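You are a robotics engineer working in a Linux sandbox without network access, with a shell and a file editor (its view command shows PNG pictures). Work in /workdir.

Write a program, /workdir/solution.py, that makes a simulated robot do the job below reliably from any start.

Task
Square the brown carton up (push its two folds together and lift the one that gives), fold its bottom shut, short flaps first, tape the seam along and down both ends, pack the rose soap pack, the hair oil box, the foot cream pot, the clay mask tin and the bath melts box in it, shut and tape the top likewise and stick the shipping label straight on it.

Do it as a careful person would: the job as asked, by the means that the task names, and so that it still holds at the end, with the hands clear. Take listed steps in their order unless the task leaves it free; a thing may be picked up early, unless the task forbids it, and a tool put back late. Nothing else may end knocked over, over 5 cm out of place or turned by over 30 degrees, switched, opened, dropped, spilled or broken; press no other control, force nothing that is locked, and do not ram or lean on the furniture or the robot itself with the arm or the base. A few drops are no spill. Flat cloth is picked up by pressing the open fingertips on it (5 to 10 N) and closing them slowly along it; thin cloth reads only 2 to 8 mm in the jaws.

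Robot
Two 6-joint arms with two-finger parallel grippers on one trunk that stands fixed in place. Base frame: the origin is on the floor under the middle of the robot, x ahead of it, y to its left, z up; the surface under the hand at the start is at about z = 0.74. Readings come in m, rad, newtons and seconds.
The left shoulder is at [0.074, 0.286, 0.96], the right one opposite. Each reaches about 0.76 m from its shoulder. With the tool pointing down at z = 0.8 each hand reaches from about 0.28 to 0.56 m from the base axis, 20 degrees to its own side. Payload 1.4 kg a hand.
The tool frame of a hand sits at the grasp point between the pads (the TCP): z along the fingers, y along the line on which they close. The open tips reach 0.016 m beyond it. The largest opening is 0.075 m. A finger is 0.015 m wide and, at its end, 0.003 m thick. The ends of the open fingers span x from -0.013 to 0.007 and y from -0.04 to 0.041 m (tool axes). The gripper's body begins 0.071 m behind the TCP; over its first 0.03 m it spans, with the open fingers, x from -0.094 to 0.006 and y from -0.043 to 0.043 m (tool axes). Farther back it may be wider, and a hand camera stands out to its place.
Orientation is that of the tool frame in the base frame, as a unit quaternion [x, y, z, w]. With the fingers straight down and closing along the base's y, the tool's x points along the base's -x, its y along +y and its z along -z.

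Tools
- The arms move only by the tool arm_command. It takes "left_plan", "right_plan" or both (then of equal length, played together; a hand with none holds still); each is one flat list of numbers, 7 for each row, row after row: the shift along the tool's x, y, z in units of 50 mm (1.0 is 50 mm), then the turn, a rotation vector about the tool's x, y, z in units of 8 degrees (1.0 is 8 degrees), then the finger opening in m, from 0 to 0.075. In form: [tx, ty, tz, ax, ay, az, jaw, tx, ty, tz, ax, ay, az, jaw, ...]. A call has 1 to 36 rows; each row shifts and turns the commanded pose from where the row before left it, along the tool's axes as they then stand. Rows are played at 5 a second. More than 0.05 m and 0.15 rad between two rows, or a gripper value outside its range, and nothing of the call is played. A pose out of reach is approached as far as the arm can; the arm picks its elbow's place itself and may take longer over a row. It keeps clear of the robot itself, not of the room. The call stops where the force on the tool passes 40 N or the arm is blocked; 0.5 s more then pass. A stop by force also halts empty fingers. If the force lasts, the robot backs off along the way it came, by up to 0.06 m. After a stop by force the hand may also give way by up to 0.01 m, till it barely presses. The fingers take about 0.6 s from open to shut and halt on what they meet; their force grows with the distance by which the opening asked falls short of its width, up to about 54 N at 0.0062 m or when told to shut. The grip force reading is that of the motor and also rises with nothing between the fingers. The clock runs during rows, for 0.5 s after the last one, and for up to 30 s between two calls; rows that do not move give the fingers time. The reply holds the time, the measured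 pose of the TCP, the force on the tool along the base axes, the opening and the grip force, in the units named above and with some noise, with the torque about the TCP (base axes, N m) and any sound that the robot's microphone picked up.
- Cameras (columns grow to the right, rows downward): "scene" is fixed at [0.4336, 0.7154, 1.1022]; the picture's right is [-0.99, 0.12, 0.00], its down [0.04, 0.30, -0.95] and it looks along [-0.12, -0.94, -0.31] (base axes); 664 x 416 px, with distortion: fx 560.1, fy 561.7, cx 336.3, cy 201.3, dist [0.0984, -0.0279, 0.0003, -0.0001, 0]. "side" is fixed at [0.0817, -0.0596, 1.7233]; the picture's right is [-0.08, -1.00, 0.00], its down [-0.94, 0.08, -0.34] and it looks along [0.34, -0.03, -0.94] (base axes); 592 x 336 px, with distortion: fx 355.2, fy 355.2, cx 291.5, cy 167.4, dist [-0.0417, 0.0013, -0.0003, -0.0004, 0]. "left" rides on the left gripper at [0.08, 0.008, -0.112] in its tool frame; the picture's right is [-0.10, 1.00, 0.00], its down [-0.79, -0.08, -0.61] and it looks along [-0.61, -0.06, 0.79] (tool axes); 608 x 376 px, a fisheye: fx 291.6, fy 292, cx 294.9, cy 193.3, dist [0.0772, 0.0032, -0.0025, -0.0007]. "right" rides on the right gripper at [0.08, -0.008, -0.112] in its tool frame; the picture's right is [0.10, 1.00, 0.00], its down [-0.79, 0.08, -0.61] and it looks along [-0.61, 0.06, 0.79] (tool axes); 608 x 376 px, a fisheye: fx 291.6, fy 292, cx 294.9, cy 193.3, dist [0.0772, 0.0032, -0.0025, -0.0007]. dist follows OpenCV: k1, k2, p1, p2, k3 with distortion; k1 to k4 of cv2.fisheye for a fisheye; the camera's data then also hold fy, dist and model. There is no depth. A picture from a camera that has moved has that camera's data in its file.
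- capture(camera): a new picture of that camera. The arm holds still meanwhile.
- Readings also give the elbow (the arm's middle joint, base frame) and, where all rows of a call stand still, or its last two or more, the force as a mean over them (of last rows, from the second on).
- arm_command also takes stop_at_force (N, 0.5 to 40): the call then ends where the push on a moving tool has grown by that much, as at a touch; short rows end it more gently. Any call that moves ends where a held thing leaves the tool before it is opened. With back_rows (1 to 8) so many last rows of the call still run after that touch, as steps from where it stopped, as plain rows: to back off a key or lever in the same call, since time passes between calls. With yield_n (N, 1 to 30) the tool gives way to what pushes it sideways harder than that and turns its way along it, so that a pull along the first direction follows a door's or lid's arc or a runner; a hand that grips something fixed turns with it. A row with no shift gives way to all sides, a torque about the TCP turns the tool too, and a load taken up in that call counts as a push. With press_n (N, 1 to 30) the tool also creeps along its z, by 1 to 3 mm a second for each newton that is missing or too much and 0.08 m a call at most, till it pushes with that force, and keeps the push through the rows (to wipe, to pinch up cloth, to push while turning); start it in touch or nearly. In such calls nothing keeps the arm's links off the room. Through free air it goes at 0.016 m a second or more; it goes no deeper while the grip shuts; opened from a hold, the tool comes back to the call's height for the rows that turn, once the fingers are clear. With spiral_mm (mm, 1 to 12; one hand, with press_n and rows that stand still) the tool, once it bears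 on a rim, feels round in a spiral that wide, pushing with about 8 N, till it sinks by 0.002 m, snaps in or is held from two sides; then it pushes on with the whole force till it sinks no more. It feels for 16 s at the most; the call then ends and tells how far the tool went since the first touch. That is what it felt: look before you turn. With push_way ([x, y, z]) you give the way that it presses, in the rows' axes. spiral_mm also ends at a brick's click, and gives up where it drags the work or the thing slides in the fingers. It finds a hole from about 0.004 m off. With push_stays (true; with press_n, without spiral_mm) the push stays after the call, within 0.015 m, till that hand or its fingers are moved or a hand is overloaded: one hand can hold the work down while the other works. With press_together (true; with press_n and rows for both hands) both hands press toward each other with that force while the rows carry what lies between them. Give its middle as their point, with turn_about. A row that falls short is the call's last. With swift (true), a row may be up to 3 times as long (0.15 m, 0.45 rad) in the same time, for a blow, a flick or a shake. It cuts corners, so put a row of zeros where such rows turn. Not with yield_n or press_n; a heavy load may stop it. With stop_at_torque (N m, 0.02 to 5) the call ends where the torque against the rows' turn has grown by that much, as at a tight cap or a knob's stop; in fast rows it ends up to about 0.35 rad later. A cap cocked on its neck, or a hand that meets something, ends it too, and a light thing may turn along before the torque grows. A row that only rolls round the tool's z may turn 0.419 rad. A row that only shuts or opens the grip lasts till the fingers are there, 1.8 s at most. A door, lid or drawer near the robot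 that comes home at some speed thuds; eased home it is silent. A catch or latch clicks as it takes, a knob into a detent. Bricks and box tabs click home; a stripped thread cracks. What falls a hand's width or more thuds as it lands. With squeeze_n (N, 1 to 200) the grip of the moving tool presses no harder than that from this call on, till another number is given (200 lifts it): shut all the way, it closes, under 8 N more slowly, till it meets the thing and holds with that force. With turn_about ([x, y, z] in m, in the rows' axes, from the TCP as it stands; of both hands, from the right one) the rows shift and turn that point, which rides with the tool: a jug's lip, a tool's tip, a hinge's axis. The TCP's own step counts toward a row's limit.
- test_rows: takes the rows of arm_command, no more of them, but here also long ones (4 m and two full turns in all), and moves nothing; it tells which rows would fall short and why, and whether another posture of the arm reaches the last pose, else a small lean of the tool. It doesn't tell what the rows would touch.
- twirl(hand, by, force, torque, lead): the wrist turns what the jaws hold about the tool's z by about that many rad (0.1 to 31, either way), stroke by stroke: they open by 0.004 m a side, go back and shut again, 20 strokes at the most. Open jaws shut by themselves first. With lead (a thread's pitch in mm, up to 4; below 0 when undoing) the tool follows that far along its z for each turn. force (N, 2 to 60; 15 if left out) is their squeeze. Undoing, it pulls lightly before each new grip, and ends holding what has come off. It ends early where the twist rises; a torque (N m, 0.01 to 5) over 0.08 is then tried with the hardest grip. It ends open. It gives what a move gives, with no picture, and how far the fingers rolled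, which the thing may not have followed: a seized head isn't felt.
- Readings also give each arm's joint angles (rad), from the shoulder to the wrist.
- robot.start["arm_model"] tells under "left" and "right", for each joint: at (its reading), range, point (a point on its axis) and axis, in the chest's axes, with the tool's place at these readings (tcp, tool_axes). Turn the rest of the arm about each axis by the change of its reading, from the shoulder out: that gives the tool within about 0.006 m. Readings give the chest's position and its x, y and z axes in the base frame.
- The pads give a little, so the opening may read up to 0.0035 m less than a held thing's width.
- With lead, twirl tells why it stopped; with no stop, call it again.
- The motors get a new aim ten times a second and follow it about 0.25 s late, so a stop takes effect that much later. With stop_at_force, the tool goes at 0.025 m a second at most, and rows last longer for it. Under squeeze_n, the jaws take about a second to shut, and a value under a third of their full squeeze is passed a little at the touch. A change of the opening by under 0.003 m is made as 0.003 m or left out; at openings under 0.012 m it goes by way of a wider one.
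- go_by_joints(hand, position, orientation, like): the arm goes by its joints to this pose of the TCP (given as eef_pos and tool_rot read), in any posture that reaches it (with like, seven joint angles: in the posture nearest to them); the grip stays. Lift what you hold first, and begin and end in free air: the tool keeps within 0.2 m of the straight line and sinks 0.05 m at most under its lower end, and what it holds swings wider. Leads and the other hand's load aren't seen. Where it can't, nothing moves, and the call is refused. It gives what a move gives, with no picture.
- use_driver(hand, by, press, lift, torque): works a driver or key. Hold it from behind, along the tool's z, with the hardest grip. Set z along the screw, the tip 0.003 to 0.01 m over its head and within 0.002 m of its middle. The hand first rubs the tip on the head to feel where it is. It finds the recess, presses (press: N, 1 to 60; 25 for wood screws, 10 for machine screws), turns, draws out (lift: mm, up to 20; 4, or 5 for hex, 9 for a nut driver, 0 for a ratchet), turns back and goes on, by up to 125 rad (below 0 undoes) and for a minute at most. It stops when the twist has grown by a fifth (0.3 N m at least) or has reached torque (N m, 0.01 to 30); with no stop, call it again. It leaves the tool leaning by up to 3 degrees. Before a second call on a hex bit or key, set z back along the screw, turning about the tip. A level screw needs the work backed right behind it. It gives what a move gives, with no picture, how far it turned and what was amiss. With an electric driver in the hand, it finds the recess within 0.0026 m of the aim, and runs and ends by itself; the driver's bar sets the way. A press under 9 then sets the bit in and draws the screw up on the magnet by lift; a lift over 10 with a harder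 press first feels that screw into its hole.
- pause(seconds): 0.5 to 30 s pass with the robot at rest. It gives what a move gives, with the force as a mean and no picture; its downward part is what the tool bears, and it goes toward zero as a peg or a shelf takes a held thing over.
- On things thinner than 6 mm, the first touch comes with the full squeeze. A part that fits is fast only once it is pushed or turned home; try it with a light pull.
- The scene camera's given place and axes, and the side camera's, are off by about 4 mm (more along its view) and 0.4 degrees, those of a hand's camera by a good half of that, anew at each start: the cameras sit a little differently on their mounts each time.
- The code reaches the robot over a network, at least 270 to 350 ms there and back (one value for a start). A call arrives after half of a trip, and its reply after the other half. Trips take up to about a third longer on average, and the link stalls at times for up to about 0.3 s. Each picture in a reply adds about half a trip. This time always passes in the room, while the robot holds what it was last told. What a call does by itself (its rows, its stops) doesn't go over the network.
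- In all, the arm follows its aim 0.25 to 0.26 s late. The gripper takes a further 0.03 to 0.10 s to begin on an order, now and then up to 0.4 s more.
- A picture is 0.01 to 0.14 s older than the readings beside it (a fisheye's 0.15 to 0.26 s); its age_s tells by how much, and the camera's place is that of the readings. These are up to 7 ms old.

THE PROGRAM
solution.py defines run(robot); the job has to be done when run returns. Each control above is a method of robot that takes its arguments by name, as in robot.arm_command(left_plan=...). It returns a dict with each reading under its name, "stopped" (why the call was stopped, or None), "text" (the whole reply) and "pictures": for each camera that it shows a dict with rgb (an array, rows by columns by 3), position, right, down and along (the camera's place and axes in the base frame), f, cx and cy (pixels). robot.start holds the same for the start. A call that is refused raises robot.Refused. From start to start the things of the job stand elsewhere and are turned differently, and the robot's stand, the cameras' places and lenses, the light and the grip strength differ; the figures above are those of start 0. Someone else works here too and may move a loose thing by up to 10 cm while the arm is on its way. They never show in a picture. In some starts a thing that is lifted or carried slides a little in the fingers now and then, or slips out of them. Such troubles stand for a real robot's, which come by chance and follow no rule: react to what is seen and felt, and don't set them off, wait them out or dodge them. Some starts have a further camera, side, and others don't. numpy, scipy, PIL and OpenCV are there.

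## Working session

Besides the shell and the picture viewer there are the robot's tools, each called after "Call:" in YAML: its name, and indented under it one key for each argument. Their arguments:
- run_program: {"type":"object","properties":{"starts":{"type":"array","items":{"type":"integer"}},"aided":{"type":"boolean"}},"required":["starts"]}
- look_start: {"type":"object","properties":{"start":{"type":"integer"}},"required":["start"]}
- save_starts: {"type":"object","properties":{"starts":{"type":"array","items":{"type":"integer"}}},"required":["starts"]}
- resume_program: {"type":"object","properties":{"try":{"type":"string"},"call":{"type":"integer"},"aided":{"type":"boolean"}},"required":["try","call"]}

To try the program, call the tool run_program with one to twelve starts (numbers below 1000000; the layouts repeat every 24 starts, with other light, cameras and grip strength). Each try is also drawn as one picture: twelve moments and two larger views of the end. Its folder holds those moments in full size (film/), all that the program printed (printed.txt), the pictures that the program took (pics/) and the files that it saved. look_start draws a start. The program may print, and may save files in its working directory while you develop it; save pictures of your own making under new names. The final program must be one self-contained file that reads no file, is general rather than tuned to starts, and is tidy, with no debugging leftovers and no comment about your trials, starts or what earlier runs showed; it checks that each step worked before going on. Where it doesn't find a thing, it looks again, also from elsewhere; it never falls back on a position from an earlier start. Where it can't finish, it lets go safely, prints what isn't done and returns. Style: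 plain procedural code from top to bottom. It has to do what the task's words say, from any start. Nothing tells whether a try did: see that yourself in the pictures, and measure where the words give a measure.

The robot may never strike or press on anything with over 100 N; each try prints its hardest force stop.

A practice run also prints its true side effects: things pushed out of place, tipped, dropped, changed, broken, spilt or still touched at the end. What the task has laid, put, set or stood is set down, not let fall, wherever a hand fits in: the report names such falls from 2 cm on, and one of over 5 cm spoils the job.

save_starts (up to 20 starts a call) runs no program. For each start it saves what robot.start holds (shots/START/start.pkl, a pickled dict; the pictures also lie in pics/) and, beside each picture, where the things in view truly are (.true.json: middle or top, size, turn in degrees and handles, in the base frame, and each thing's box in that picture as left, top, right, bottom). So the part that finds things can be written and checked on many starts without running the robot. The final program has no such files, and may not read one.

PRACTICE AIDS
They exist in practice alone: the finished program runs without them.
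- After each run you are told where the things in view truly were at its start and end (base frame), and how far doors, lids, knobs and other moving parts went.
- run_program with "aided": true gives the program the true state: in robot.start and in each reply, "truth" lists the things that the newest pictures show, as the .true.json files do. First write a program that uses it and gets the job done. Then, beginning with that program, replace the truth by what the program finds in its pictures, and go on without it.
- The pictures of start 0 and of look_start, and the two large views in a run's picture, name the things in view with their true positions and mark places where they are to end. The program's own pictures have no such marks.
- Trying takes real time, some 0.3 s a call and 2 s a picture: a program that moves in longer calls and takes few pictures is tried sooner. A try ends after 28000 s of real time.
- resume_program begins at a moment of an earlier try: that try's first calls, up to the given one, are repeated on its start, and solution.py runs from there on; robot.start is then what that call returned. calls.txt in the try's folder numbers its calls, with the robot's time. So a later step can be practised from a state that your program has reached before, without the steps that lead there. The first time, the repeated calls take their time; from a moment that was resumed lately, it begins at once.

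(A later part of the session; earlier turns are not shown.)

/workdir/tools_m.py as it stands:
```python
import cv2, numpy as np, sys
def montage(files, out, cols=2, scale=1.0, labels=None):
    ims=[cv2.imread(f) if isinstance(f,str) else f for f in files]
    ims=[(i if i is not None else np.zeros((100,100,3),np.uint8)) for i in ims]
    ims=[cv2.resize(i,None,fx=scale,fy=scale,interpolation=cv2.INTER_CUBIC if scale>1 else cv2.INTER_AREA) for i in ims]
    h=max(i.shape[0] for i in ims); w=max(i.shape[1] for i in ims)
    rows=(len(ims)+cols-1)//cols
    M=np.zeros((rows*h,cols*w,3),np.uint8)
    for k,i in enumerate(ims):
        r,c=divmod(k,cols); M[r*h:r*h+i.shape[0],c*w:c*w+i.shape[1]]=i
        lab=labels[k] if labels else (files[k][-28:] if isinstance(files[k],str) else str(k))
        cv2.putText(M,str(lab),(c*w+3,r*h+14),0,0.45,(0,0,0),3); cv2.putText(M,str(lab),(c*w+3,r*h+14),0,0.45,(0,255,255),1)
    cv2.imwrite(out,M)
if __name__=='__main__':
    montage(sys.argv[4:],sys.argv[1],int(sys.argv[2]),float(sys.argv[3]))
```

```bash
cd /workdir; cat src/p9c_shut.py
```

```text
# ------------------------------------------------------------ shutting the flaps

NEAR, RIGHT, FAR, LEFT = range(4)


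def hinge(k):
    """The middle of an upper flap's hinge, and the way in which it shuts."""
    u, v = axes()
    inward = (v, -u, -v, u)[k]
    out = (HALF_WIDTH, HALF_LENGTH)[k % 2] + BOARD / 2
    return at(0, 0, hinge_height() - 0.004 * (k % 2)) - out * inward, inward


def on_flap(hand, k, angle, reach, R, spot=(0, 0), push=0, aside=0 * X):
    """The fingers' end on the outer face of an upper flap that is folded by an angle."""
    middle, inward = hinge(k)
    normal = cos(angle) * inward - sin(angle) * Z
    point = middle + aside + reach * (sin(angle) * inward + cos(angle) * Z) - 0.003 * normal
    return reaching(hand, point, R, spot, push * normal)


def from_left(lean):
    u = axes()[0]
    return pointing(sin(lean) * u - cos(lean) * Z, -u)


def from_near(lean):
    v = axes()[1]
    return pointing(sin(lean) * v - cos(lean) * Z, -v)


def short_flap_grip(k, angle, rise=0.0, shift=0.0):
    """The right fingers on the top of a short flap that is folded by an angle."""
    middle = hinge(k)[0] + shift * axes()[0]
    T = reaching("right", middle + (0.042 + rise) * Z, from_near(26))
    return turned(T, middle, axes()[1], angle if k == LEFT else -angle)


def left_folder(angle, reach, push=0):
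    lean, x = np.interp(angle, [30, 90], [45, 31]), np.interp(angle, [22, 67], [-0.008, 0.007])
    return on_flap("left", LEFT, angle, reach, from_left(lean), (x, 0), push)


def right_folder(angle, reach, push=0):
    return on_flap("right", RIGHT, angle, reach, from_near(10), (0, 0), push, 0.005 * axes()[1])


def long_flap_grip(k, angle, back=0.0):
    rise = 90 + (angle if k == NEAR else -angle)
    slant = 30 if S["lower"][0] else 15
    if S["lower"][0] and k == NEAR:
        slant = np.interp(S["places"]["carton"][0], [0.37, 0.41], [44, 30])
    return flap_grip(hinge(k)[0], S["places"]["carton"][2], rise, slant, -0.095, 0.047, back)


def across_short_flaps(rise=0.0, t=-0.008, s=-0.055, out=20):
    """The right fingers lying over both short flaps."""
    u = axes()[0]
    R = turn(u, out) @ pointing(-sin(35) * u - cos(35) * Z, -u)
    t -= 0.5 * rise * np.tan(np.radians(out))
    return reaching("right", at(s, t, hinge_height() - 0.002 + rise), R, (-0.008, 0))


def presser(k, rise, push=0):
    """The shut right fingers over a long flap."""
    point = at(0.02, 0.032 if k == FAR else -0.032, hinge_height() + 0.003 + rise)
    return reaching("right", point, from_near(12), push=-push * Z)


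def astride_seam(rise, down=0, s=-0.08):
    """The open left fingertips on both long flaps."""
    point = at(s, 0, hinge_height() + 0.002 + rise)
    return reaching("left", point, from_left(55), (0.007, 0), -down * Z)


def flap_angles():
    return S["places"]["carton"][4:]


def see_flaps(hands, **ranges):
    """Look at the carton after some flaps were folded to within ranges of angles."""
    values = S["places"]["carton"].copy()
    scan = [(4 + WALLS.index(name), range(low, high + 1, 8)) for name, (low, high) in ranges.items()]
    for k, choices in scan:
        values[k] = np.median(choices)
    expect(standing, *values)
    see_carton(*hands, scan=scan)


def fold_short_flaps():
    """Both hands fold the short flaps in, each pushing against the other."""
    def hovers():
        return {"left": left_folder(flap_angles()[LEFT] - 12, 0.125),
                "right": right_folder(flap_angles()[RIGHT] - 12, 0.125)}

    approach(hovers, 0.0)
    arcs = [np.linspace(flap_angles()[k] - 22, 75, 9) for k in (LEFT, RIGHT)]
    move(left_folder(arcs[0][0], 0.085), right_folder(arcs[1][0], 0.085))
    move([left_folder(angle, 0.06, 3) for angle in arcs[0][1:]],
         [right_folder(angle, 0.06, 3) for angle in arcs[1][1:]], step=0.015)
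    crease_short_flaps()


def crease_short_flaps():
    """Bend both short flaps well past level, so that they stay low."""
    move([left_folder(angle, 0.05, 4) for angle in (90, 105, 122)],
         [right_folder(angle, 0.05, 4) for angle in (90, 105, 125)], step=0.015)
    #D show("deep"); tru()
    wait(10)
    move([left_folder(90, 0.05), left_folder(45, 0.07), left_folder(5, 0.12)],
         [right_folder(90, 0.05), right_folder(45, 0.08), right_folder(25, 0.13)])
    see_flaps(HANDS, left=(-3, 85), right=(-3, 85))
    if min(flap_angles()[[LEFT, RIGHT]]) < 40:
        raise Failed("the short flaps are not folded")


def press_down(k):
    """The right hand takes a half shut long flap over from the left one and shuts it."""
    go("right", presser(k, 0.045))
    move(right=presser(k, 0.024, 4), step=0.01)
    grip("left", 0.01)
    move(left=long_flap_grip(k, 62, 0.06))
    move(right=presser(k, 0, 10), step=0.01)


def grip_long_flap(k):
    for _ in range(3):
        approach(lambda: {"left": long_flap_grip(k, flap_angles()[k], 0.07)}, 0.04)
        go("left", long_flap_grip(k, flap_angles()[k]))
        grip("left", 0.0)
        if width("left") > 0.0012:
            return
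        let_flap_go()
    raise Failed("a long flap cannot be gripped")


def bring_back():
    """Draw the standing carton back to its work place, if it has got away from there."""
    if S["shape"] is standing and flap_angles()[FAR] < 65 and astray():
        park("right")
        grip_long_flap(FAR)
        values = S["places"]["carton"]
        go("left", flat(*S["work place"]) @ inverse(flat(*values[:3])) @ S["aim"]["left"], step=0.012)
        expect(standing, *S["work place"], *values[3:])
        let_flap_go()
        see_carton("left")


def fold_far_flap():
    """The left hand folds the far flap, while the right one keeps the short flaps down."""
    grip_long_flap(FAR)
    move(left=long_flap_grip(FAR, -8))
    travel("right", across_short_flaps(0.09, -0.003, -0.025, 8), 0.0, exact=False)
    go("right", across_short_flaps(0.05, -0.003, out=8))
    move(right=across_short_flaps(0, -0.003, out=8), step=0.015)
    settle("right")
    #D show("chord"); tru()
    move([long_flap_grip(FAR, 20), long_flap_grip(FAR, 45)],
         [across_short_flaps(0, -0.005, out=12), across_short_flaps()])
    move(right=[across_short_flaps(0.03, -0.012), across_short_flaps(0.095, -0.012, -0.035, 35)])
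    move(left=long_flap_grip(FAR, 62))
    move(right=presser(FAR, 0.08))
    press_down(FAR)


def fold_long_flaps():
    if flap_angles()[FAR] < 30:
        fold_far_flap()
    else:
        travel("right", presser(FAR, 0.08), 0.0)
        move(right=presser(FAR, 0, 10), step=0.01)
    see_flaps(("left",), far=(90, 90), left=(90, 90), right=(90, 90))
    grip_long_flap(NEAR)
    move(left=[long_flap_grip(NEAR, angle) for angle in np.linspace(flap_angles()[NEAR], 62, 5)])
    move(right=[presser(FAR, 0.075), presser(NEAR, 0.075)])
    press_down(NEAR)
    wait(5)
    move(right=presser(NEAR, 0.1))
    see_flaps(HANDS, near=(3, 67), far=(3, 67))
    if min(flap_angles()[[NEAR, FAR]]) < 30:
        raise Failed("the long flaps are not folded")


def see_shut(*hands):
    """Look at the carton whose flaps should all lie shut. Tells whether it has moved."""
    expect(standing, *S["places"]["carton"][:4], 90, 90, 90, 90)
    has_moved = see_carton(*hands)
    expect(standing, *S["places"]["carton"][:4], 90, 90, 90, 90)
    return has_moved


def tape_shows(pics):
    """Whether a picture has a band on the shut seam that is more orange than the flaps beside it."""
    spots = grid(np.linspace(-0.085, 0.085, 12), [-0.045, -0.012, 0.045, 0.012], [hinge_height() + 0.002])
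    for pic in pics:
        pixels, seen = in_view(pic, apply(flat(*S["places"]["carton"][:3], TABLE), spots))
        card, tape = (pic["tone"][pixels] @ [0, 1, 1]).reshape(12, 2, 2).T
        if (seen.reshape(12, 4).all(1) & (tape - card > 0.15).all(0)).sum() >= 6:
            return True
    return False


def hold_seam():
    for _ in range(2):
        travel("left", astride_seam(0.07, s=-0.1), 0.07, exact=False)
        go("left", astride_seam(0.062))
        move(left=astride_seam(0, 18), step=0.012)
        #D show("astride"); tru()
        see_flaps(("right",), near=(43, 91), far=(43, 91))
        if min(flap_angles()[[NEAR, FAR]]) > 75 or tape_shows(snaps("right")):
            return expect(standing, *S["places"]["carton"][:4], 90, 90, 90, 90)
        move(left=[astride_seam(0.01), astride_seam(0.07)])
    raise Failed("the long flaps do not stay down")


def grip_short_flap(k):
    approach(lambda: {"right": short_flap_grip(k, flap_angles()[k], 0.07)}, 0.05)
    go("right", short_flap_grip(k, flap_angles()[k]))
    grip("right", 0.0)


def bend_short_flap(k, first):
    """Bend the gripped flap in. A push on an unbent flap would fold the carton flat again."""
    move(right=[short_flap_grip(k, angle) for angle in np.linspace(first, 56, 5)[1:]], step=0.012)
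    #D show("bent"); tru()
    wait(3)
    move(right=[short_flap_grip(k, angle) for angle in (44, 32)], step=0.012)
    grip("right", 0.03)
    move(right=short_flap_grip(k, 28, 0.07))
    see_flaps(("right",), **{WALLS[k]: (3, 43)})


def square_by_flaps():
    """With the far flap in the left hand, bring the right wall to a right angle."""
    x, y, yaw, shear, *upper = S["places"]["carton"]
    skew = HALF_WIDTH * cos(shear)
    expect(standing, *at(skew, 0, 0)[:2], yaw, 90, *upper)
    move(right=short_flap_grip(RIGHT, 0, 0, 0.7 * skew), step=0.008)
    go("right", short_flap_grip(RIGHT, 0))
    move(right=[short_flap_grip(RIGHT, angle) for angle in (11, 22)], step=0.008)
    #D show("begun"); tru()
    let_flap_go()
    park("left")


def fold_first_short_flaps():
    if S["shape"] is lying:
        stand_up(*work_place(0.38))
        grip_short_flap(RIGHT)
        square_by_flaps()
        bend_short_flap(RIGHT, 22)
    for k in (RIGHT, LEFT):
        if flap_angles()[k] < 15:
            grip_short_flap(k)
            bend_short_flap(k, flap_angles()[k])
    fold_short_flaps()
```

```bash
cd /workdir; awk "/^== 4 /{p=1} /TROUBLE .511/{p=0} p" runs/111_start67/log.txt | cut -c1-220 | grep -v "roll \|choose"
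```

```text
== 4 at call 271 t=575 fold the long bottom flaps
travel left 3 corners 13 rows
[274] astride t=587 | l 400 -121 917 F 0 1 19 w69.5 | r 424 -251 1031 F -2 0 -1 w0.0
   seen [  0.451  -0.198 -55.427  89.659  89.795  91.053  90.626  87.104] 0.85 err -1 0 yaw -0.4 sh 89
travel right 2 corners 11 rows
   seen gun [ 0.66  -0.608 10.297] edges 0.72 err 144 -26 yaw 1.3
travel right 2 corners 8 rows
   seen gun [ 0.66  -0.609 10.115] edges 0.74 err 144 -27 yaw 1.1
== ready5 at call 294 t=612 
travel right 3 corners 30 rows
   seen gun [ 0.667 -0.567 28.102] edges 0.72 err 145 20 yaw -0.9
travel right 3 corners 29 rows
   in hand [ 0.003 -0.     0.001  0.973  2.471 -0.49 ] 0.72
   wall is off by -37.9
   [334] heard: thud, thud
   wall is off by -38.5
   wall is off by -30.6
TROUBLE [353] the tape does not stick
travel right 3 corners 27 rows
[361] laid t=716 | l 413 -127 929 F 0 0 6 w69.7 | r 475 -624 759 F -3 -3 14 w21.8
travel left 2 corners 20 rows
travel right 2 corners 22 rows
   seen [  0.381  -0.098 -57.159  90.689  48.612  88.872  47.749  89.235] 0.82 err -1 1 yaw -1.2 sh 89 bB=48 fB=51 rB=87
travel left 2 corners 18 rows
   [370] left hand out of reach, approached as far as the arm can: row 15 (row 15: joint 4 at its end (1 is at the shoulder); short by 0.013 m and 0.052 rad)
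travel left 3 corners 9 rows
   seen [  0.38   -0.098 -56.71   89.965  51.453  88.97   46.823  84.362] 0.73 err -1 0 yaw -0.7 sh 89 bB=48 fB=51 lB=87 rB=87
   seen [  0.439  -0.221 -58.322  90.131  48.237  88.309  45.755  84.444] 0.80 err -1 2 yaw -0.3 sh 89 bB=46 fB=51 lB=87 rB=87
travel left 3 corners 18 rows
[392] astride t=771 | l 391 -139 916 F -1 1 18 w69.5 | r 251 -414 1034 F 1 -1 0 w59.8
   seen [  0.439  -0.221 -58.563  90.568  90.952  88.309  90.892  85.936] 0.85 err -1 1 yaw -0.6 sh 89
travel right 2 corners 9 rows
   seen gun [ 0.657 -0.549 32.703] edges 0.60 err 141 32 yaw -0.3
   seen gun [ 0.657 -0.549 32.978] edges 0.61 err 141 32 yaw -0.0
   seen gun [ 0.657 -0.548 33.021] 0.60 err 141 33 yaw 0.0
== ready5 at call 399 t=776 
travel right 2 corners 18 rows
   seen gun [ 0.659 -0.549 32.649] edges 0.74 err 143 32 yaw -0.4
travel right 3 corners 29 rows
   in hand [ 0.01  -0.001  0.002  0.581  4.004 -0.781] 0.68
   wall is off by -1.8
[442] half t=842 | l 392 -135 907 F 0 0 28 w69.5 | r 459 -224 1132 F 3 -1 2 w21.8
holder [(0.008, 33, array([ -0.085,   1.3  ,   1.   , -50.   ])), (0.005, 24, array([ -0.085,   1.3  ,   1.   , -50.   ])), (0.02, 15, array([ -0.085,   1.3  ,   1.   , -25.   ]))]
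travel left 2 corners 26 rows
== end5 at call 454 t=868 
travel left 2 corners 23 rows
   held 6 [0. 3. 1.] [2. 0. 9.]
   held 12 [-0.  3.  2.] [-1.  0. 14.]
   held 18 [1. 4. 3.] [-2.  1. 21.]
   held 24 [2. 4. 6.] [-3.  2. 25.]
   held 24 [2. 2. 7.] [-5.  1. 24.]
   wall is off by 3.6
   [478] heard: snap
travel left 2 corners 22 rows
   in hand [ 0.011 -0.001  0.004  0.673  4.368 -2.417] 0.74
travel right 3 corners 33 rows
   [490] STOPPED stopped in row 3 (right hand): the held thing left the tool; the commanded pose is now the measured 
TROUBLE [493] a thing has slipped from the fingers
travel right 2 corners 21 rows
   seen [  0.442  -0.221 -57.95   90.207  87.101  90.     87.616  90.   ] 0.87 err -2 1 yaw 0.1 sh 89
travel left 2 corners 26 rows
[501] astride t=957 | l 364 -99 865 F 0 0 2 w70.3 | r 240 -420 1031 F 0 1 0 w0.0
   seen [  0.445  -0.226 -57.31   90.322  57.342  89.424  70.274  90.   ] 0.71 err -2 1 yaw 0.7 sh 89
travel right 2 corners 9 rows
   seen gun [ 0.668 -0.537 33.477] edges 0.32 
   seen gun [ 0.673 -0.536 34.722] edges 0.43 
   seen gun [ 0.673 -0.537 43.156] 0.71 
```

```bash
cd /workdir; awk "/^== ready5 at call 294/{p=1} /TROUBLE .353/{p=0} p" runs/111_start67/log.txt | cut -c1-200 | head -60; sed -n 300,312p runs/111_start67/calls.txt | cut -c1-200; sed -n 484,494p runs/111_start67/calls.txt | cut -c1-300
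```

```text
== ready5 at call 294 t=612 
travel right 3 corners 30 rows
   seen gun [ 0.667 -0.567 28.102] edges 0.72 err 145 20 yaw -0.9
travel right 3 corners 29 rows
   in hand [ 0.003 -0.     0.001  0.973  2.471 -0.49 ] 0.72
   [315] roll 128 -56 97 0 0 at 123 -8 -67 dr 3 5 6 F 5 3 -3 r 0
   [316] roll 128 -56 97 0 0 at 126 -5 -62 dr 5 8 10 F -6 -3 -6 r 0
   [317] roll 128 -56 97 0 0 at 129 -1 -59 dr 5 8 11 F -4 -3 -6 r 0
   [318] roll 122 -56 97 0 0 at 121 -3 -58 dr 6 10 13 F 5 3 -3 r 0
   [319] roll 120 -56 97 -3 0 at 106 1 -52 dr 6 9 10 F -1 -1 -5 r 0
   [320] roll 120 -56 97 -5.5 0 at 75 -1 -49 dr 6 10 6 F 7 2 -3 r 0
   [321] roll 120 -44 97 -5.5 0 at 75 2 -38 dr 6 8 3 F 2 0 -7 r 0
   [322] roll 120 -32 97 -5.5 0 at 75 0 -26 dr 6 8 -1 F -1 -2 -6 r 0
   [323] roll 120 -19 97 -5.5 0 at 76 0 -18 dr 6 8 -2 F -2 -3 -6 r 0
   [324] roll 120 -8 97 -5.5 0 at 76 1 -9 dr 6 7 -1 F -2 -2 -6 r 0
   [325] roll 120 -8 97 -3 0 at 83 0 -11 dr 6 7 1 F 0 -1 -3 r 0
   wall is off by -37.9
   [326] roll 128 -8 97 0 0 at 128 2 -16 dr 6 6 6 F 4 3 -2 r 0
   [327] roll 128 -8 97 0 0 at 133 0 -13 dr 3 6 8 F -1 -1 -6 r 0
   [328] roll 128 -8 97 0 0 at 129 0 -11 dr 3 6 10 F 1 0 -6 r 0
   [329] roll 128 -56 97 0 0 at 126 3 -58 dr 4 8 11 F 2 1 -2 r 0
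   [330] roll 128 -56 97 0 0 at 130 8 -55 dr 4 8 10 F -4 -3 -6 r 0
   [331] roll 122 -56 97 0 0 at 122 8 -57 dr 4 7 11 F 5 3 -3 r 0
   [332] roll 120 -56 97 -3 0 at 111 8 -55 dr 4 7 10 F 7 3 -4 r 0
   [333] roll 120 -56 97 -7 0 at 57 4 -42 dr 4 9 4 F 8 3 -4 r 0
   [334] heard: thud, thud
   [334] roll 120 -44 97 -7 0 at 57 8 -33 dr 4 8 -2 F 0 -4 -7 r 0
   [335] roll 120 -32 97 -7 0 at 57 7 -25 dr 4 8 -6 F 5 2 -3 r 0
   [336] roll 120 -19 97 -7 0 at 57 8 -19 dr 4 8 -6 F 0 -3 -6 r 0
   [337] roll 120 -8 97 -7 0 at 57 9 -7 dr 4 7 -7 F 0 -2 -7 r 0
   [338] roll 120 -8 97 -3 0 at 82 5 -15 dr 4 8 -2 F -3 -2 -6 r 0
   wall is off by -38.5
   [339] roll 128 -8 97 0 0 at 127 2 -18 dr 5 6 3 F 4 2 -3 r 0
   [340] roll 128 -8 97 0 0 at 134 1 -13 dr 2 6 6 F 1 1 -6 r 0
   [341] roll 128 -8 97 0 0 at 128 1 -10 dr 2 6 7 F 1 1 -6 r 0
   [342] roll 128 -56 97 0 0 at 125 -10 -56 dr 4 8 8 F 4 3 -3 r 0
   [343] roll 122 -56 97 0 0 at 123 -6 -55 dr 4 7 7 F 5 3 -3 r 0
   [344] roll 120 -56 97 -3 0 at 93 -10 -54 dr 4 8 6 F 5 2 -1 r 0
   [345] roll 120 -56 97 -7 0 at 83 -5 -51 dr 4 7 3 F 4 -2 -6 r 0
   [346] roll 120 -44 97 -7 0 at 83 -5 -40 dr 4 6 0 F 4 1 -6 r 0
   [347] roll 120 -32 97 -7 0 at 83 -6 -30 dr 4 5 -1 F 3 0 -6 r 0
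   [348] roll 120 -19 97 -7 0 at 83 -6 -20 dr 4 5 -1 F 5 1 -6 r 0
   [349] roll 120 -8 97 -7 0 at 83 -5 -8 dr 4 4 -1 F 4 -1 -7 r 0
   [350] roll 120 -8 97 -3 0 at 90 -8 -8 dr 4 5 -1 F -2 -1 -4 r 0
   wall is off by -30.6
   [351] roll 128 -8 97 0 0 at 127 -2 -16 dr 5 6 3 F 4 2 -2 r 0
   [352] roll 128 -8 97 0 0 at 130 1 -12 dr 4 5 6 F -3 -3 -7 r 0
300 624.8 s arm_command
301 626.0 s arm_command
302 627.5 s arm_command
303 629.1 s arm_command
304 636.0 s arm_command
305 637.2 s arm_command
306 638.5 s arm_command
307 638.8 s capture
308 639.3 s capture
309 639.9 s capture
310 640.4 s capture
311 643.0 s arm_command
312 644.2 s arm_command
484 919.1 s capture
485 919.6 s capture
486 920.1 s capture
487 928.3 s arm_command
488 929.6 s arm_command
489 930.9 s arm_command
490 932.5 s arm_command
491 933.6 s go_by_joints
492 934.6 s go_by_joints
493 935.7 s arm_command
494 940.8 s arm_command
```

```bash
cd /workdir; cat src/p3_motion.py
```

```text
# -------------------------------------------------------------------- motion

def joints(hand):
    reading = S["reading"]
    T = frame(reading[hand + "_eef_pos"],
              Rotation.from_quat(reading[hand + "_tool_rot"]).as_matrix())
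    return solve_arm(hand, T)[0]


def pose(hand):
    return true_chain(hand, joints(hand))[0]


def pushing_point(hand, point, push):
    """Where a point of the tool frame truly is while it pushes, and the arm bends."""
    q = joints(hand)
    bent = np.radians(np.r_[0, S["fault"][hand][18:23]]) * STIFFNESS * giving(hand, q, push, point)
    return apply(true_chain(hand, q - bent)[0], point)


def width(hand):
    return S["reading"][hand + "_width"]


def force(hand):
    return np.array(S["reading"][hand + "_force"])


def holds_gun():
    return S["load"] is not None and S["load"][0] == "gun"


def rebase(hand):
    """Take the place where the arm stands as the place where it should be."""
    S["aim"][hand] = pose(hand)
    S["trim"][hand] = np.zeros(6)


def note(reply):
    S["reading"] = reply
    S["heard"] += [line for line in reply["text"].splitlines() if line.startswith("heard")]


def stand_still(hand):
    """Tell an arm to be just where it is, so that it is known what it has been told."""
    reading = S["reading"]
    S["sent"][hand] = chain(hand, joints(hand))[0]
    with contextlib.suppress(S["robot"].Refused):
        note(S["robot"].go_by_joints(hand=hand, position=reading[hand + "_eef_pos"],
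                                     orientation=reading[hand + "_tool_rot"],
                                     like=reading[hand + "_joint angles"]))


def after_stop(moving):
    """A stop makes both arms give up their aims. One that was at rest takes its own up again."""
    for hand in HANDS:
        stand_still(hand)
    for hand in HANDS:
        if hand not in moving and apart(S["aim"][hand], pose(hand))[0] > 0.005:
            goal, S["aim"][hand] = S["aim"][hand], pose(hand)
            move(**{hand: goal})


def false_alarm(why, hands):
    """A flap that slides in the fingers is not lost, a stretched arm misreads its force,
    and a row that falls a little short is good enough."""
    if not why:
        return max(map(float, re.findall(r"short by ([\d.]+) m", S["reading"]["text"])), default=1) < 0.013
    if "left the tool" in why:
        return S["load"] is None
    return "its limit" in why and any(solve_arm(hand, pose(hand))[1] < 0.025 for hand in hands)


def play(paths, persist=False, **options):
    """Run through joint readings, row by row. Tells whether all rows were played."""
    done, total, alarms = 0, len(next(iter(paths.values()))), 0
    while done < total:
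        rows = {}
        for hand, path in paths.items():
            q = np.array(path[done:done + 35])
            q += S["trim"][hand] + giving(hand, q, *S["weight"][hand])
            poses = list(chain(hand, np.clip(q, LOWEST + 0.005, HIGHEST - 0.005))[0])
            rows[hand + "_plan"] = []
            for T in poses:
                step = inverse(S["sent"][hand]) @ T
                shift = step[:3, 3] / 0.05
                spin = Rotation.from_matrix(step[:3, :3]).as_rotvec(degrees=True) / 8
                shift, spin = (v / max(1, np.linalg.norm(v) / 0.995) for v in (shift, spin))
                rows[hand + "_plan"] += [*shift.tolist(), *spin.tolist(), S["jaw"][hand]]
                S["sent"][hand] = S["sent"][hand] @ nudge(np.r_[shift * 0.05, spin * 8])
        note(S["robot"].arm_command(**rows, **options))
        why = S["reading"]["stopped"] or ""
        #D keep_move(paths, done)
        if not why and "out of reach" not in S["reading"]["text"]:
            done += len(poses)
            continue
        alarms += 1
        goes_on = false_alarm(why, paths) and alarms <= (3 if why else 10)
        row = int(re.search(r"row (\d+)", (why or S["reading"]["text"]) + " row 1")[1])
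        done += max(1, min(len(poses) - 1, row - bool(why)))
        if not goes_on:
            for hand in paths:
                rebase(hand)
        if why:
            after_stop(paths)
        else:
            for hand in paths:
                stand_still(hand)
        if not goes_on:
            if "left the tool" in why:
                raise Slipped("a thing has slipped from the fingers")
            if "its limit" in why and not persist:
                raise Failed("an arm is held up")
            return False
    return True


def move(left=None, right=None, step=0.025, **options):
    """Move one hand or both in straight lines through a pose or a list of poses."""
    ways = {hand: np.reshape(way, (-1, 4, 4))
            for hand, way in zip(HANDS, (left, right)) if way is not None}
    dense, starts = {hand: [] for hand in ways}, dict(S["aim"])
    for goals in zip(*ways.values()):
        sizes = np.array([apart(S["aim"][h], T) for h, T in zip(ways, goals)])
        rows = int((sizes / [step, min(6, step * 400)]).max()) + 1
        for hand, T in zip(ways, goals):
            dense[hand] += [blend(S["aim"][hand], T, (k + 1) / rows) for k in range(rows)]
            S["aim"][hand] = T
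    paths = {}
    for hand, poses in dense.items():
        q, room = joints_for(hand, np.array(poses))
        #D check_path(hand, q, room)
        if room.min() < -0.25:
            S["aim"].update(starts)
            raise Failed("a place is out of reach of the %s arm" % hand)
        paths[hand] = np.clip(q, LOWEST, HIGHEST)
    return play(paths, holds_gun(), **options)


def settle(*hands, within=0.0015):
    """In free air, trim the joints' aims until the hands are where they should be."""
    for _ in range(2):
        paths = {}
        for hand in hands:
            distance, angle = apart(pose(hand), S["aim"][hand])
            if distance > within or angle > 1.2:
                q = joints_for(hand, S["aim"][hand])[0]
                trim = S["trim"][hand] + 0.8 * (q - joints(hand))
                S["trim"][hand] = np.clip(trim, -0.04, 0.04)
                paths[hand] = [q, q]
        if paths:
            play(paths, persist=True)


def go(hand, way, **options):
    """Move in straight lines to a free place and arrive there exactly."""
    done = move(**{hand: way}, **options)
    if done:
        settle(hand)
    return done


def slide(hand, by, **options):
    return move(**{hand: shifted(S["aim"][hand], by)}, **options)


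def touch(hand, point, R, spot=(0, 0), push=None):
    """The pose that puts a spot of the fingers' end on a point, and makes it push."""
    T = tip_at(point, R, *spot)
    return T if push is None else loaded(hand, T, push, point)


def reaching(hand, point, R, spot=(0, 0), push=None):
    """As touch, but leaning about the line of the fingertips as far as the reach asks."""
    leans = np.arange(-40, 41)
    options = turn(R[:, 1], leans) @ R
    room = joints_for(hand, tip_at(point, options, *spot))[1]
    best = np.argmax(np.minimum(room, 0.1) - 0.001 * np.abs(leans))
    return touch(hand, point, options[best], spot, push)


def feel(hand, way, push=7):
    """Go along a way until something is touched. Tells whether it was."""
    return not slide(hand, way, step=0.005, stop_at_force=push)


def grip(hand, opening, squeeze=200):
    S["jaw"][hand] = opening
    note(S["robot"].arm_command(**{hand + "_plan": [0.0] * 6 + [opening]}, squeeze_n=squeeze))
    if S["reading"]["stopped"]:
        rebase(hand)
        after_stop([hand])


def carry(hand, balls=None, newtons=0.0, middle=Z):
    """Note what a hand holds: its balls, its weight and its middle in the tool frame."""
    S["held"][hand], S["weight"][hand] = balls, (newtons * Z, middle)


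def wait(seconds):
    note(S["robot"].pause(seconds=seconds))


def joint_line(hand, a, b):
    """Postures from a to b, close enough together to be rows."""
    steps = np.diff(chain(hand, np.linspace(a, b, 21))[0], axis=0)
    shift = np.linalg.norm(steps[:, :3, 3], axis=1).max()
    spin = np.linalg.norm(steps[:, :3, :3], axis=(1, 2)).max() / np.sqrt(2)
    rows = max(20 * shift / 0.035, 20 * spin / 0.135, np.abs(b - a).max() / 0.13)
    return np.linspace(a, b, int(rows) + 2)[1:]


def plan(hand, start, goal, opening, skip):
    """Corner postures of a free way, found by growing a tree from each end."""
    ends = np.array([start, goal])
    tight = clearance(hand, ends, opening, skip) - 0.003

    def free(a, b):
        q = joint_line(hand, a, b)
        needed = (tight + 0.04 * cdist(q, ends)).min(1)
        return (clearance(hand, q, opening, skip) > np.minimum(needed, 0.025)).all()

    def way_back(tree, k):
        return [] if k is None else [tree[k][0]] + way_back(tree, tree[k][1])

    def nearest(tree, q):
        return int(cdist([q], [node for node, _ in tree]).argmin())

    random = np.random.default_rng(0)
    trees = [[(start, None)], [(goal, None)]]
    way = [start, goal] if free(start, goal) else None
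    for k in range(1500):
        if way:
            break
        mine, theirs = trees[k % 2], trees[1 - k % 2]
        middle = start + (goal - start) * random.random() - [0, 0.15, 0.1, 0, 0, 0]
        sample = np.clip(random.normal(middle, 0.3 + k / 1500), LOWEST + 0.05, HIGHEST - 0.05)
        sample[2] = max(sample[2], 0.4)
        i = nearest(mine, sample)
        towards = sample - mine[i][0]
        q = mine[i][0] + towards * min(1, random.uniform(0.1, 0.8) / np.linalg.norm(towards))
        if free(mine[i][0], q):
            mine.append((q, i))
            j = nearest(theirs, q)
            if free(q, theirs[j][0]):
                way = way_back(mine, len(mine) - 1)[::-1] + way_back(theirs, j)
                way = way[::-1] if k % 2 else way
    if not way:
        raise Failed("no free way for the %s arm" % hand)
    corners = [0]
    while corners[-1] < len(way) - 1:
        i = corners[-1]
        corners.append(next(j for j in range(len(way) - 1, i, -1)
                            if j == i + 1 or free(way[i], way[j])))
    return [way[i] for i in corners]


def travel(hand, goal, opening=None, skip=(), exact=True):
    """Go round everything to a pose in free air."""
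    end, room = joints_for(hand, goal)
    if room < -0.1:
        raise Failed("a place is out of reach of the %s arm" % hand)
    widest = max(width(hand), S["jaw"][hand], opening or 0)
    if opening is not None:
        S["jaw"][hand] = opening
    for _ in range(3):
        start = joints_for(hand, S["aim"][hand])[0]
        corners = plan(hand, start, np.clip(end, LOWEST, HIGHEST), widest, skip)
        path = [q for a, b in zip(corners, corners[1:]) for q in (*joint_line(hand, a, b), b)]
        S["aim"][hand] = goal
        #D log("travel", hand, len(corners), "corners", len(path), "rows")
        if play({hand: path}, persist=True):
            if exact:
                settle(hand)
            return
        slide(hand, 0.02 * Z)
    raise Failed("the %s arm is held up on its way" % hand)


def park(hand):
    """Take a hand out of the way and out of the pictures."""
    T = frame([0.24, 0.42 * SIDE[hand], 1.03], pointing([0.3, 0.1 * SIDE[hand], -1], -X))
    if apart(S["aim"][hand], T)[0] > 0.02:
        travel(hand, T, exact=False)


def begin(robot):
    S.clear()
    S.update(robot=robot, reading=robot.start, heard=[], things={}, room=[], places={},
             sent={}, aim={}, trim={}, mount={}, fixed={}, white={}, load=None, shape=None,
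             fault=dict.fromkeys(robot.start["pictures"], np.zeros(6)),
             jaw=dict.fromkeys(HANDS, OPEN), held=dict.fromkeys(HANDS),
             weight=dict.fromkeys(HANDS, (0 * Z, Z)))
    S["fault"].update(left=USUAL_FAULT, right=USUAL_FAULT)
    for hand in HANDS:
        rebase(hand)
        S["sent"][hand] = chain(hand, joints(hand))[0]
        S["mount"][hand] = inverse(pose(hand)) @ given_frame(robot.start["pictures"][hand])
```

```bash
cd /workdir; cat src/p8_track.py; cat src/p9b_stand.py
```

```text
# ---------------------------------------------------------- keeping track of things
# The carton's frame lies on the table under it: s (axis u) runs along it to the
# right, and t (axis v) across it, away from the robot.

def axes():
    R = turn(Z, S["places"]["carton"][2])
    return R[:, 0], R[:, 1]


def at(s, t, z):
    return apply(flat(*S["places"]["carton"][:3], TABLE), [s, t, z])


def lying(x, y, yaw, shear):
    return moved(lying_frame(x, y, yaw, shear), carton_blocks(shear, lower=S["lower"]))


def hinge_height():
    """How high the upper rim of the standing carton is over the table."""
    return 2 * HALF_HEIGHT + (BOARD / 2 if S["lower"][0] else FLAP)


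def standing(x, y, yaw, shear, *upper):
    T = flat(x, y, yaw, TABLE + hinge_height() - HALF_HEIGHT)
    return moved(T, carton_blocks(shear, upper, S["lower"]))


def expect(shape, *values):
    """Note the form that the carton has, or should have by now."""
    S["shape"], S["places"]["carton"] = shape, np.array(values, float)
    S["things"]["carton"] = shape(*values)


def all_but(*names):
    return [b for name, some in S["things"].items() if name not in names for b in some]


def look_at(hand, target, away=0.2):
    """Bring a hand's camera to where it has a good view of a point."""
    out = unit((target - arm_base(hand)) * [1, 1, 0])

    def viewing(more, swing, lean):
        way = turn(Z, swing * SIDE[hand]) @ out
        z = sin(lean) * way - cos(lean) * Z
        return [frame(target - (away + more) * z, pointing(z, -way))]

    how, room = choose(hand, viewing, grid([0, 0.06, 0.12], [0, -25, 25, 50], [35, 20, 50, 5]), enough=0.02)
    if room > 0.006:
        travel(hand, viewing(*how)[0], exact=False)


def free_hands():
    """The hands that hold nothing and are clear of the carton."""
    return [hand for hand in HANDS if S["held"][hand] is None
            and block_gap(arm_balls(hand, joints(hand)), S["things"].get("carton", [])) > 0.012]


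def other_views(target, away, hands=HANDS):
    """Pictures of a place from elsewhere, by hands that are free. They go back afterwards."""
    pics = []
    for hand in hands:
        before = S["aim"][hand]
        if hand in free_hands():
            with contextlib.suppress(Failed):
                look_at(hand, target, away)
                pics.append(snap(hand))
            travel(hand, before, exact=False)
    return pics


def snaps(*hands):
    return [snap(name) for name in (*fixed_cameras(), *hands)]


def support(pics, blocks, cover):
    """The share of a shape's edges that the pictures show."""
    weights = [each[-1] for each in sightings(pics, blocks, cover, 2)]
    return sum(w.sum() for w in weights) / (sum(len(w) for w in weights) + 10)


def fit_carton(pics, first, scan):
    values, spread, cover = first, [0.015, 0.015, 5, 6, 8, 8, 8, 8][:len(first)], all_but("carton")
    for _ in range(2 if scan else 1):
        for k, choices in scan:
            tries = [np.where(np.arange(len(values)) == k, choice, values) for choice in (values[k], *choices)]
            values = max(tries, key=lambda v: support(pics, S["shape"](*v), cover) - 0.0005 * abs(v[k] - first[k]))
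        values, share, _ = fit(pics, S["shape"], values, spread, cover, (18, 12, 8, 5, 3, 2.5))
    return values, share


def search_carton(pics, values, span, swing):
    """Guesses at where the carton has got to, by its colour."""
    x, y, yaw, *form = values
    inside = filling(S["shape"](0, 0, 0, *form), 3)
    low, high = inside.min(0), inside.max(0)
    around = ring(*(low + high)[:2] / 2, TABLE, *(high - low)[:2] * 0.65 + 0.02, 16)
    near = np.arange(-span, span + 0.01, 0.03)
    found = search(pics, [(inside, CARD, 0.85), (around, WOOD, 0.15)],
                   grid(x + near, y + near, yaw + np.arange(-swing, swing + 1, 10)), (0.03, 0.03, 10), 2)
    return [np.r_[place + [0, 0, more], form] for place, _ in found for more in (0, -12, 12)]


def see_carton(*hands, scan=()):
    """Find the carton anew, scanning some values (index, choices). Tells whether it has moved."""
    before = S["places"]["carton"]
    pics = snaps(*hands)
    for attempt, needed in enumerate((0.47, 0.44, 0.4)):
        if attempt:
            pics += other_views(at(0, 0, 0.08), 0.18 + 0.07 * attempt)
        values, share = fit_carton(pics, before, scan)
        #D log("   seen", values, "%.2f" % share, compare(values))
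        if share < 0.5:
            guesses = search_carton(pics, before, 0.12 + 0.03 * attempt, 30 + 30 * attempt)
            fits = sorted((fit_carton(pics, guess, ()) for guess in guesses), key=lambda each: -each[1])
            values, share = max([(values, share)] + [fit_carton(pics, v, scan) for v, _ in fits[:2]],
                                key=lambda each: each[1])
            #D log("   searched", values, "%.2f" % share, compare(values))
        if share > needed:
            expect(S["shape"], *values)
            return np.linalg.norm((values - before)[:3] * [1, 1, 0.003]) > 0.015
    raise Failed("the carton is not seen")


def sight_of(name, pics, attempt):
    """Where pictures show a thing: near its old place by its edges, or else by its colours too."""
    x, y, yaw = before = S["places"][name]
    is_round = name in GOODS and GOODS[name][1]
    for offs in (np.zeros((1, 3)), ring(0, 0, 0, 0.013, 0.013, 6)):
        place, share, _ = max((fit(pics, look_of(name)[0], before + off, (0.015, 0.015, 0.01 if is_round else 15),
                                   all_but(name), (12, 8, 5, 3, 2.5)) for off in offs), key=lambda each: each[1])
        #D log("   seen", name, place, "edges %.2f" % share, compare_thing(name, place))
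        if share > (0.48 if is_round else 0.62):
            return place
    for span, count, needed in ((0.021, 1, 0.5), (0.14 + 0.07 * attempt, 3 + attempt, 0.5 - 0.05 * attempt)):
        place, quality = locate(name, pics, (x - span, x + span), (y - span, y + span), count)
        #D log("   seen", name, place, "%.2f" % quality, compare_thing(name, place))
        if quality > needed:
            if name in GOODS:
                place[2] = yaw + wrap(place[2] - yaw, 180) * (not is_round)
            return place
    return None


def see_thing(name, *hands):
    """Find a thing on the table anew. Tells whether it has moved."""
    before = S["places"][name]
    pics = snaps(*hands)
    for attempt in range(4):
        if attempt:
            aside = 0.06 * (attempt - 1) * turn(Z, 150 * attempt)[0]
            pics += other_views(np.r_[before[:2], TABLE] + aside, 0.24)
        place = sight_of(name, pics, attempt)
        if place is not None:
            remember(name, place)
            distance = np.linalg.norm((place - before)[:2])
            if name == "gun" and distance > 0.025 and "gun's own place" in S:
                S["gun's own place"] = S["gun's own place"] + place - before
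            return distance > 0.015
    raise Failed("the %s is not seen" % name)


def approach(hovers, opening, name="carton"):
    """Bring hands to the poses that hovers() gives, anew if the thing turns out to have moved."""
    for _ in range(4):
        poses = hovers()
        for hand in sorted(poses, key=lambda hand: -ease(hand, poses[hand], opening, [name])):
            travel(hand, poses[hand], opening, exact=False)
        if not (see_carton(*poses) if name == "carton" else see_thing(name, *poses)):
            return
    raise Failed("the %s does not stay in its place" % name)


# ------------------------------------------------------- standing the carton up

def flap_grip(hinge, yaw, rise, slant=35, s=-0.04, reach=0.053, back=0.0):
    """The left hand, from the left, on a long flap that rises by some degrees from pointing at the robot."""
    u, v, _ = turn(Z, yaw).T
    along = sin(rise) * Z - cos(rise) * v
    z = cos(slant) * u - sin(slant) * along
    return frame(hinge + s * u + reach * along - back * z, pointing(z, -along))


def work_place(best_x, elbow_room=0.0):
    """A free place for the standing carton, near to where both hands reach it best."""
    places = grid(np.arange(0.36, 0.5, 0.01), np.arange(-0.24 if elbow_room else -0.22, -0.08, 0.01),
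                  [-66, -62, -58, -54, -50])
    places = places[places[:, 0] - 0.32 * cos(places[:, 2]) > 0.185]
    floor = grid(np.linspace(-0.11, 0.11, 9), np.linspace(-0.08, 0.08, 7), [TABLE + 0.02], [0])
    balls = put(flat(*places.T), floor)
    crowding = np.maximum(0.025 - block_gap(balls, all_but("carton")), 0)
    overhang = np.maximum(S["edge"] - balls[..., 0].min(1) - 0.02, 0)
    cramped = np.maximum(-0.04 - apply(inverse(flat(*places.T)), arm_base("left"))[:, 1], 0)
    cost = (((places - [best_x, -0.17, -58]) / [0.04, 0.08, 8]) ** 2).sum(1)
    cost += (crowding / 0.008) ** 2 + (overhang / 0.008) ** 2 + (cramped / 0.02) ** 2
    goods = [b for name in GOODS for b in S["things"].get(name, [])]
    cost += (np.maximum(elbow_room - block_gap(balls, goods), 0) / 0.025) ** 2
    return places[np.argmin(cost)]


def astray():
    return np.linalg.norm((S["places"]["carton"][:3] - S["work place"]) * [1, 1, 0.004]) > 0.04


def stand_up(x, y, yaw):
    """Take the lying carton by its upper flap, let it hang from that and set it down."""
    S["work place"], how = np.array([x, y, yaw]), []

    def grip_at(rise, slant, drop=0.0, back=0.0):
        shear = S["places"]["carton"][3]
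        height = 0.005 + 0.15 * sin(shear) - drop * 0.053 * sin(rise)
        return flap_grip(at(0.15 * cos(shear), -HALF_HEIGHT, height), S["places"]["carton"][2],
                         rise, slant, back=back)

    def gripping(*way):
        return [grip_at(*way, 1, 0.09), grip_at(*way, 1), grip_at(*way)]

    def hovers():
        how[:] = choose("left", gripping, grid([25, 32, 40], [35, 28, 42]), 0.07, ("carton",), 0.012)[0]
        return {"left": grip_at(*how, 1, 0.09)}

    park("right")
    approach(hovers, 0.07)
    rise, slant = how
    go("left", grip_at(*how, 1))
    for opening, drop in ((0.04, 0.5), (0.012, 0)):
        S["jaw"]["left"] = opening
        move(left=grip_at(*how, drop), step=0.006)
    grip("left", 0.0)
    #D show("pinch"); tru()
    *_, first, shear = before = S["places"]["carton"]
    start = at(0.15 * cos(shear), -HALF_HEIGHT, 0.005 + 0.15 * sin(shear))
    end = apply(flat(x, y, yaw, TABLE), [0.075 * cos(shear), HALF_WIDTH + BOARD / 2, hinge_height()])

    def lift(part):
        high = (1 - part) * at(0.15 * cos(shear), 0, hinge_height() + 0.074) + part * (end + 0.074 * Z)
        return [flap_grip(start + (high - start) * k + 0.02 * sin(180 * k) * Z,
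                          first + (yaw - first) * part * k, rise + (110 - rise) * k, slant)
                for k in np.linspace(0.125, 1, 8)]

    part = next((part for part in (0, 0.35, 0.7)
                 if joints_for("left", np.array(lift(part)))[1].min() > 0.08), 1)
    move(left=lift(part), step=0.02)
    #D log("part", part); show("hanging"); tru()
    move(left=flap_grip(end + 0.06 * Z, yaw, 110, slant), step=0.02)
    move(left=[flap_grip(end + 0.03 * Z, yaw, 103, slant), flap_grip(end + 0.01 * Z, yaw, 95, slant),
               flap_grip(end, yaw, 90, slant)], step=0.012)
    #D show("down"); tru()
    expect(standing, x, y, yaw, shear, 0, 0, 0, 0)
    try:
        see_carton("left")
    except Failed:
        expect(lying, *before)
        raise Failed("the carton has not stood up") from None


def let_flap_go():
    grip("left", 0.03)
    slide("left", -0.08 * S["aim"]["left"][:3, 2])
```

```bash
cd /workdir; cat src/dev.py; cat exp/lean.py; cat sh2.py; ls runs/111_start67; sed -n 270,276p runs/111_start67/calls.txt
```

```text
# ---- development aids
import builtins, pickle, os, time, json
np.set_printoptions(precision=3, suppress=True, linewidth=200)
D = dict(n=0, pics=[], truth={}, quiet=False)
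def log(*a):
    if D.get('stdout'): builtins.print(*a)
    elif not D['quiet']:
        with open('log.txt', 'a') as f: builtins.print(*a, file=f)
def show(tag=''):
    log('[%d] %s t=%.0f' % (D['n'], tag, S['reading']['t']), *['| %s %d %d %d F %d %d %d w%.1f' % (h[0], *np.round(pose(h)[:3, 3] * 1000), *np.round(force(h)), width(h) * 1000) for h in HANDS])
def keep_pic(pic):
    pic['n'] = D['n']; pic['truth'] = dict(D['truth']); pic['tag'] = '%d %s' % (D['n'], pic['name'])
    D['pics'].append({k: v for k, v in pic.items() if k not in ('tone', 'free')})
def keep_move(paths, done):
    for h, p in paths.items(): D.setdefault('moves', []).append((D['n'], h, np.array(p[:done + 35]), S['trim'][h].copy(), joints(h), S['weight'][h], D.get('want')))
def check_path(hand, q, room):
    if room.min() < 0: log('   UNREACHABLE', hand, np.round(np.degrees(q[room.argmin()])), '%.2f' % room.min())
    g = ball_gap(arm_balls(hand, q[-1:]), arm_balls(OTHER[hand], joints_for(OTHER[hand], S['aim'][OTHER[hand]])[0])).min()
    if g < 0.005: log('   CLOSE arms %.3f' % g)
class Proxy:
    def __init__(s, r): s.r = r; s.start = r.start; s.Refused = r.Refused; s.take(r.start)
    def take(s, r):
        if 'truth' in r:
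            if D.get('tn') != D['n'] - 1: D['truth'] = {}
            D['truth'] = {**D['truth'], **{t['name']: t for t in r['truth']}}; D['tn'] = D['n']; D.setdefault('seen', {}).update(D['truth'])
    def __getattr__(s, name):
        def f(**kw):
            r = getattr(s.r, name)(**kw); D['n'] += 1
            if name == 'capture': s.take(r)
            if r.get('stopped'): log('   [%d] STOPPED' % D['n'], 'touch' if 'as was asked' in r['stopped'] else r['stopped'][:100])
            h = [l[:260] for l in r.get('text', '').splitlines() if name != 'capture' and not l.startswith(('t:', 'left_', 'right_', 'chest', 'stops so', 'stopped')) and 'joints allow' not in l and not l.startswith('hardest press') and not l.startswith('heard: rip')]
            if h: log('   [%d]' % D['n'], *h)
            return r
        return f
def save_pics():
    pickle.dump((D['pics'], plain()), open('pics.pkl', 'wb')); pickle.dump(D.get('moves'), open('moves.pkl', 'wb'))
def mark(name, words=''):
    if words: D['k'] = int(name) + 1
    elif 'k' in D: name += str(D['k'])
    log('== %s at call %d t=%.0f %s' % (name, D['n'], S['reading']['t'], words))
    pickle.dump((plain(), {k: v for k, v in D.items() if k not in ('pics', 'moves')}), open('mark_%s.pkl' % name, 'wb'))
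def restore(robot, folder, name):
    s, d = pickle.load(open('%s/mark_%s.pkl' % (folder, name), 'rb')); S.clear(); S.update(s); D.update(d); S['robot'] = Proxy(robot); S.setdefault('load', None); S.setdefault('room', []); S.setdefault('weight', dict.fromkeys(HANDS, (0 * Z, Z))); S['shape'] = globals().get(S.get('shape'))
def start_no():
    return int(os.getcwd().split('start')[-1].split('_')[0])
def shear_now(T):
    for k in('right','left','back'):
        if 'brown carton %s wall'%k in T: a=T['brown carton %s wall'%k]['now']; return 180-a if k=='back' else a
    return 0
def compare(v):
    T=D['truth']; c=T.get('brown carton'); out=''
    if c:
        p=np.array(c['centre'])
        if S['shape'] is standing: p=p+(0.07675*turn(Z,c['yaw']+shear_now(T))[:,0] if not S['lower'][0] else -0.07675*turn(Z,v[2]+180-shear_now(T))[:,0])
        out='err %d %d yaw %.1f' % (*np.round((v[:2]-p[:2])*1000), wrap(v[2]-c['yaw'],180))
    return out+' sh %d'%shear_now(T)+angles(T)
def angles(T):
    return ''.join(' %s%s=%d'%(k[13],k[13:].split()[1][0].upper(),t['now']) for k,t in sorted(T.items()) if 'flap' in k and abs(t['now'])>2 and abs(t['now']-90)>1.5)
def tru(cam='scene'):
    S['robot'].capture(camera=cam); T=D['truth']; c=T.get('brown carton',{})
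    log('     true',c.get('centre'),c.get('yaw'),'tilt',c.get('tilt'),'sh %d'%shear_now(T)+angles(T))
    return T
def plain(): return {k: getattr(v, '__name__', v) for k, v in S.items() if k != 'robot'}
def compare_thing(name,v):
    t=D['truth'].get({'gun':'teal tape gun','label':'shipping label'}.get(name,name))
    return 'err %d %d yaw %.1f'%(*np.round((v[:2]-t['centre'][:2])*1000),wrap(v[2]-t['yaw'],90)) if t else ''
def gun_truth():
    T=tru(); g=T.get('teal tape gun'); G=pose('right')@inverse(S['gun grip'])
    log('     true stz',*np.round(1000*roller_place()).astype(int))
def inspect_ends():
    with contextlib.suppress(Failed): inspect_ends2()
def inspect_ends2():
    u,v=axes(); z=hinge_height()-0.02
    travel('left',frame(at(-0.15,0,z+0.07),pointing(0.8*u-0.6*Z,-u)),0.075,exact=False); snap('left'); park('left')
    def view(a,b,c): return [frame(at(0.11+a,-b,z+0.06),pointing(-c*u+0.5*v-0.75*Z,u-v))]
    travel('right',view(*choose('right',view,grid([0.06,0.03,0],[0.03,0.08],[0.4,0.2,0]))[0])[0],0.075,exact=False); snap('right'); park('right')
def good_truth(name):
    t=D['truth'].get(name)
    return t and (np.round(1000*apply(inverse(flat(*S['places']['carton'][:3],TABLE)),t['centre'])),round(wrap(t['yaw']-S['places']['carton'][2],180)),t.get('tilt'))

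def label_truth():
    t=D['truth'].get('shipping label'); log('     label',t and {k:v for k,v in t.items() if k not in('name','box')})
def wall_truth():
    S['robot'].capture(camera='scene'); T=D['truth']; C=inverse(flat(*S['places']['carton'][:3]))
    log('     true', *[(k[13:18], *[int(x) for x in np.round(1000*apply(C,T[k]['centre']))[:2]]) for k in ('brown carton left wall','brown carton right wall','brown carton back wall','brown carton') if k in T][:2], angles(T))
whole=run
def run(robot):
    try: whole(robot)
    finally: save_pics()

def tru(cam='scene'): return D['truth']
def wall_truth(): pass
def inspect_ends(): pass
import sys,pickle,subprocess,numpy as np,os,glob
from tools_m import montage
a=sys.argv[1:]; d=sorted(glob.glob('runs/%s*'%a[0]))[-1] if a[0]!='-' else sorted(glob.glob('runs/*'))[-1]
P=pickle.load(open(d+'/pics.pkl','rb'))[0]; cols=int(a[1]); sc=float(a[2])
if len(a)>3:
    k=a[3].split(','); rng=[[int(v) for v in x.split('-')] for x in k if x[0].isdigit()]; nm=[x for x in k if not x[0].isdigit()]
    P=[p for p in P if (not nm or p['name'] in nm) and (not rng or any(r[0]<=p['n']<=r[-1] for r in rng))]
print(len(P))
montage([np.clip(255*(p['rgb'][:,:,::-1]/255.)**0.85,0,255).astype(np.uint8) for p in P],'tmp/a.png',cols,sc,[p['tag'] for p in P])
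calls.txt
film
film.png
log.txt
mark_0.pkl
mark_1.pkl
mark_2.pkl
mark_3.pkl
mark_4.pkl
mark_crack2.pkl
mark_end5.pkl
mark_ready5.pkl
moves.pkl
pics
pics.pkl
printed.txt
solution.py
270 576.2 s capture
271 576.7 s capture
272 583.0 s arm_command
273 584.0 s arm_command
274 587.3 s arm_command
275 587.7 s capture
276 588.2 s capture
```

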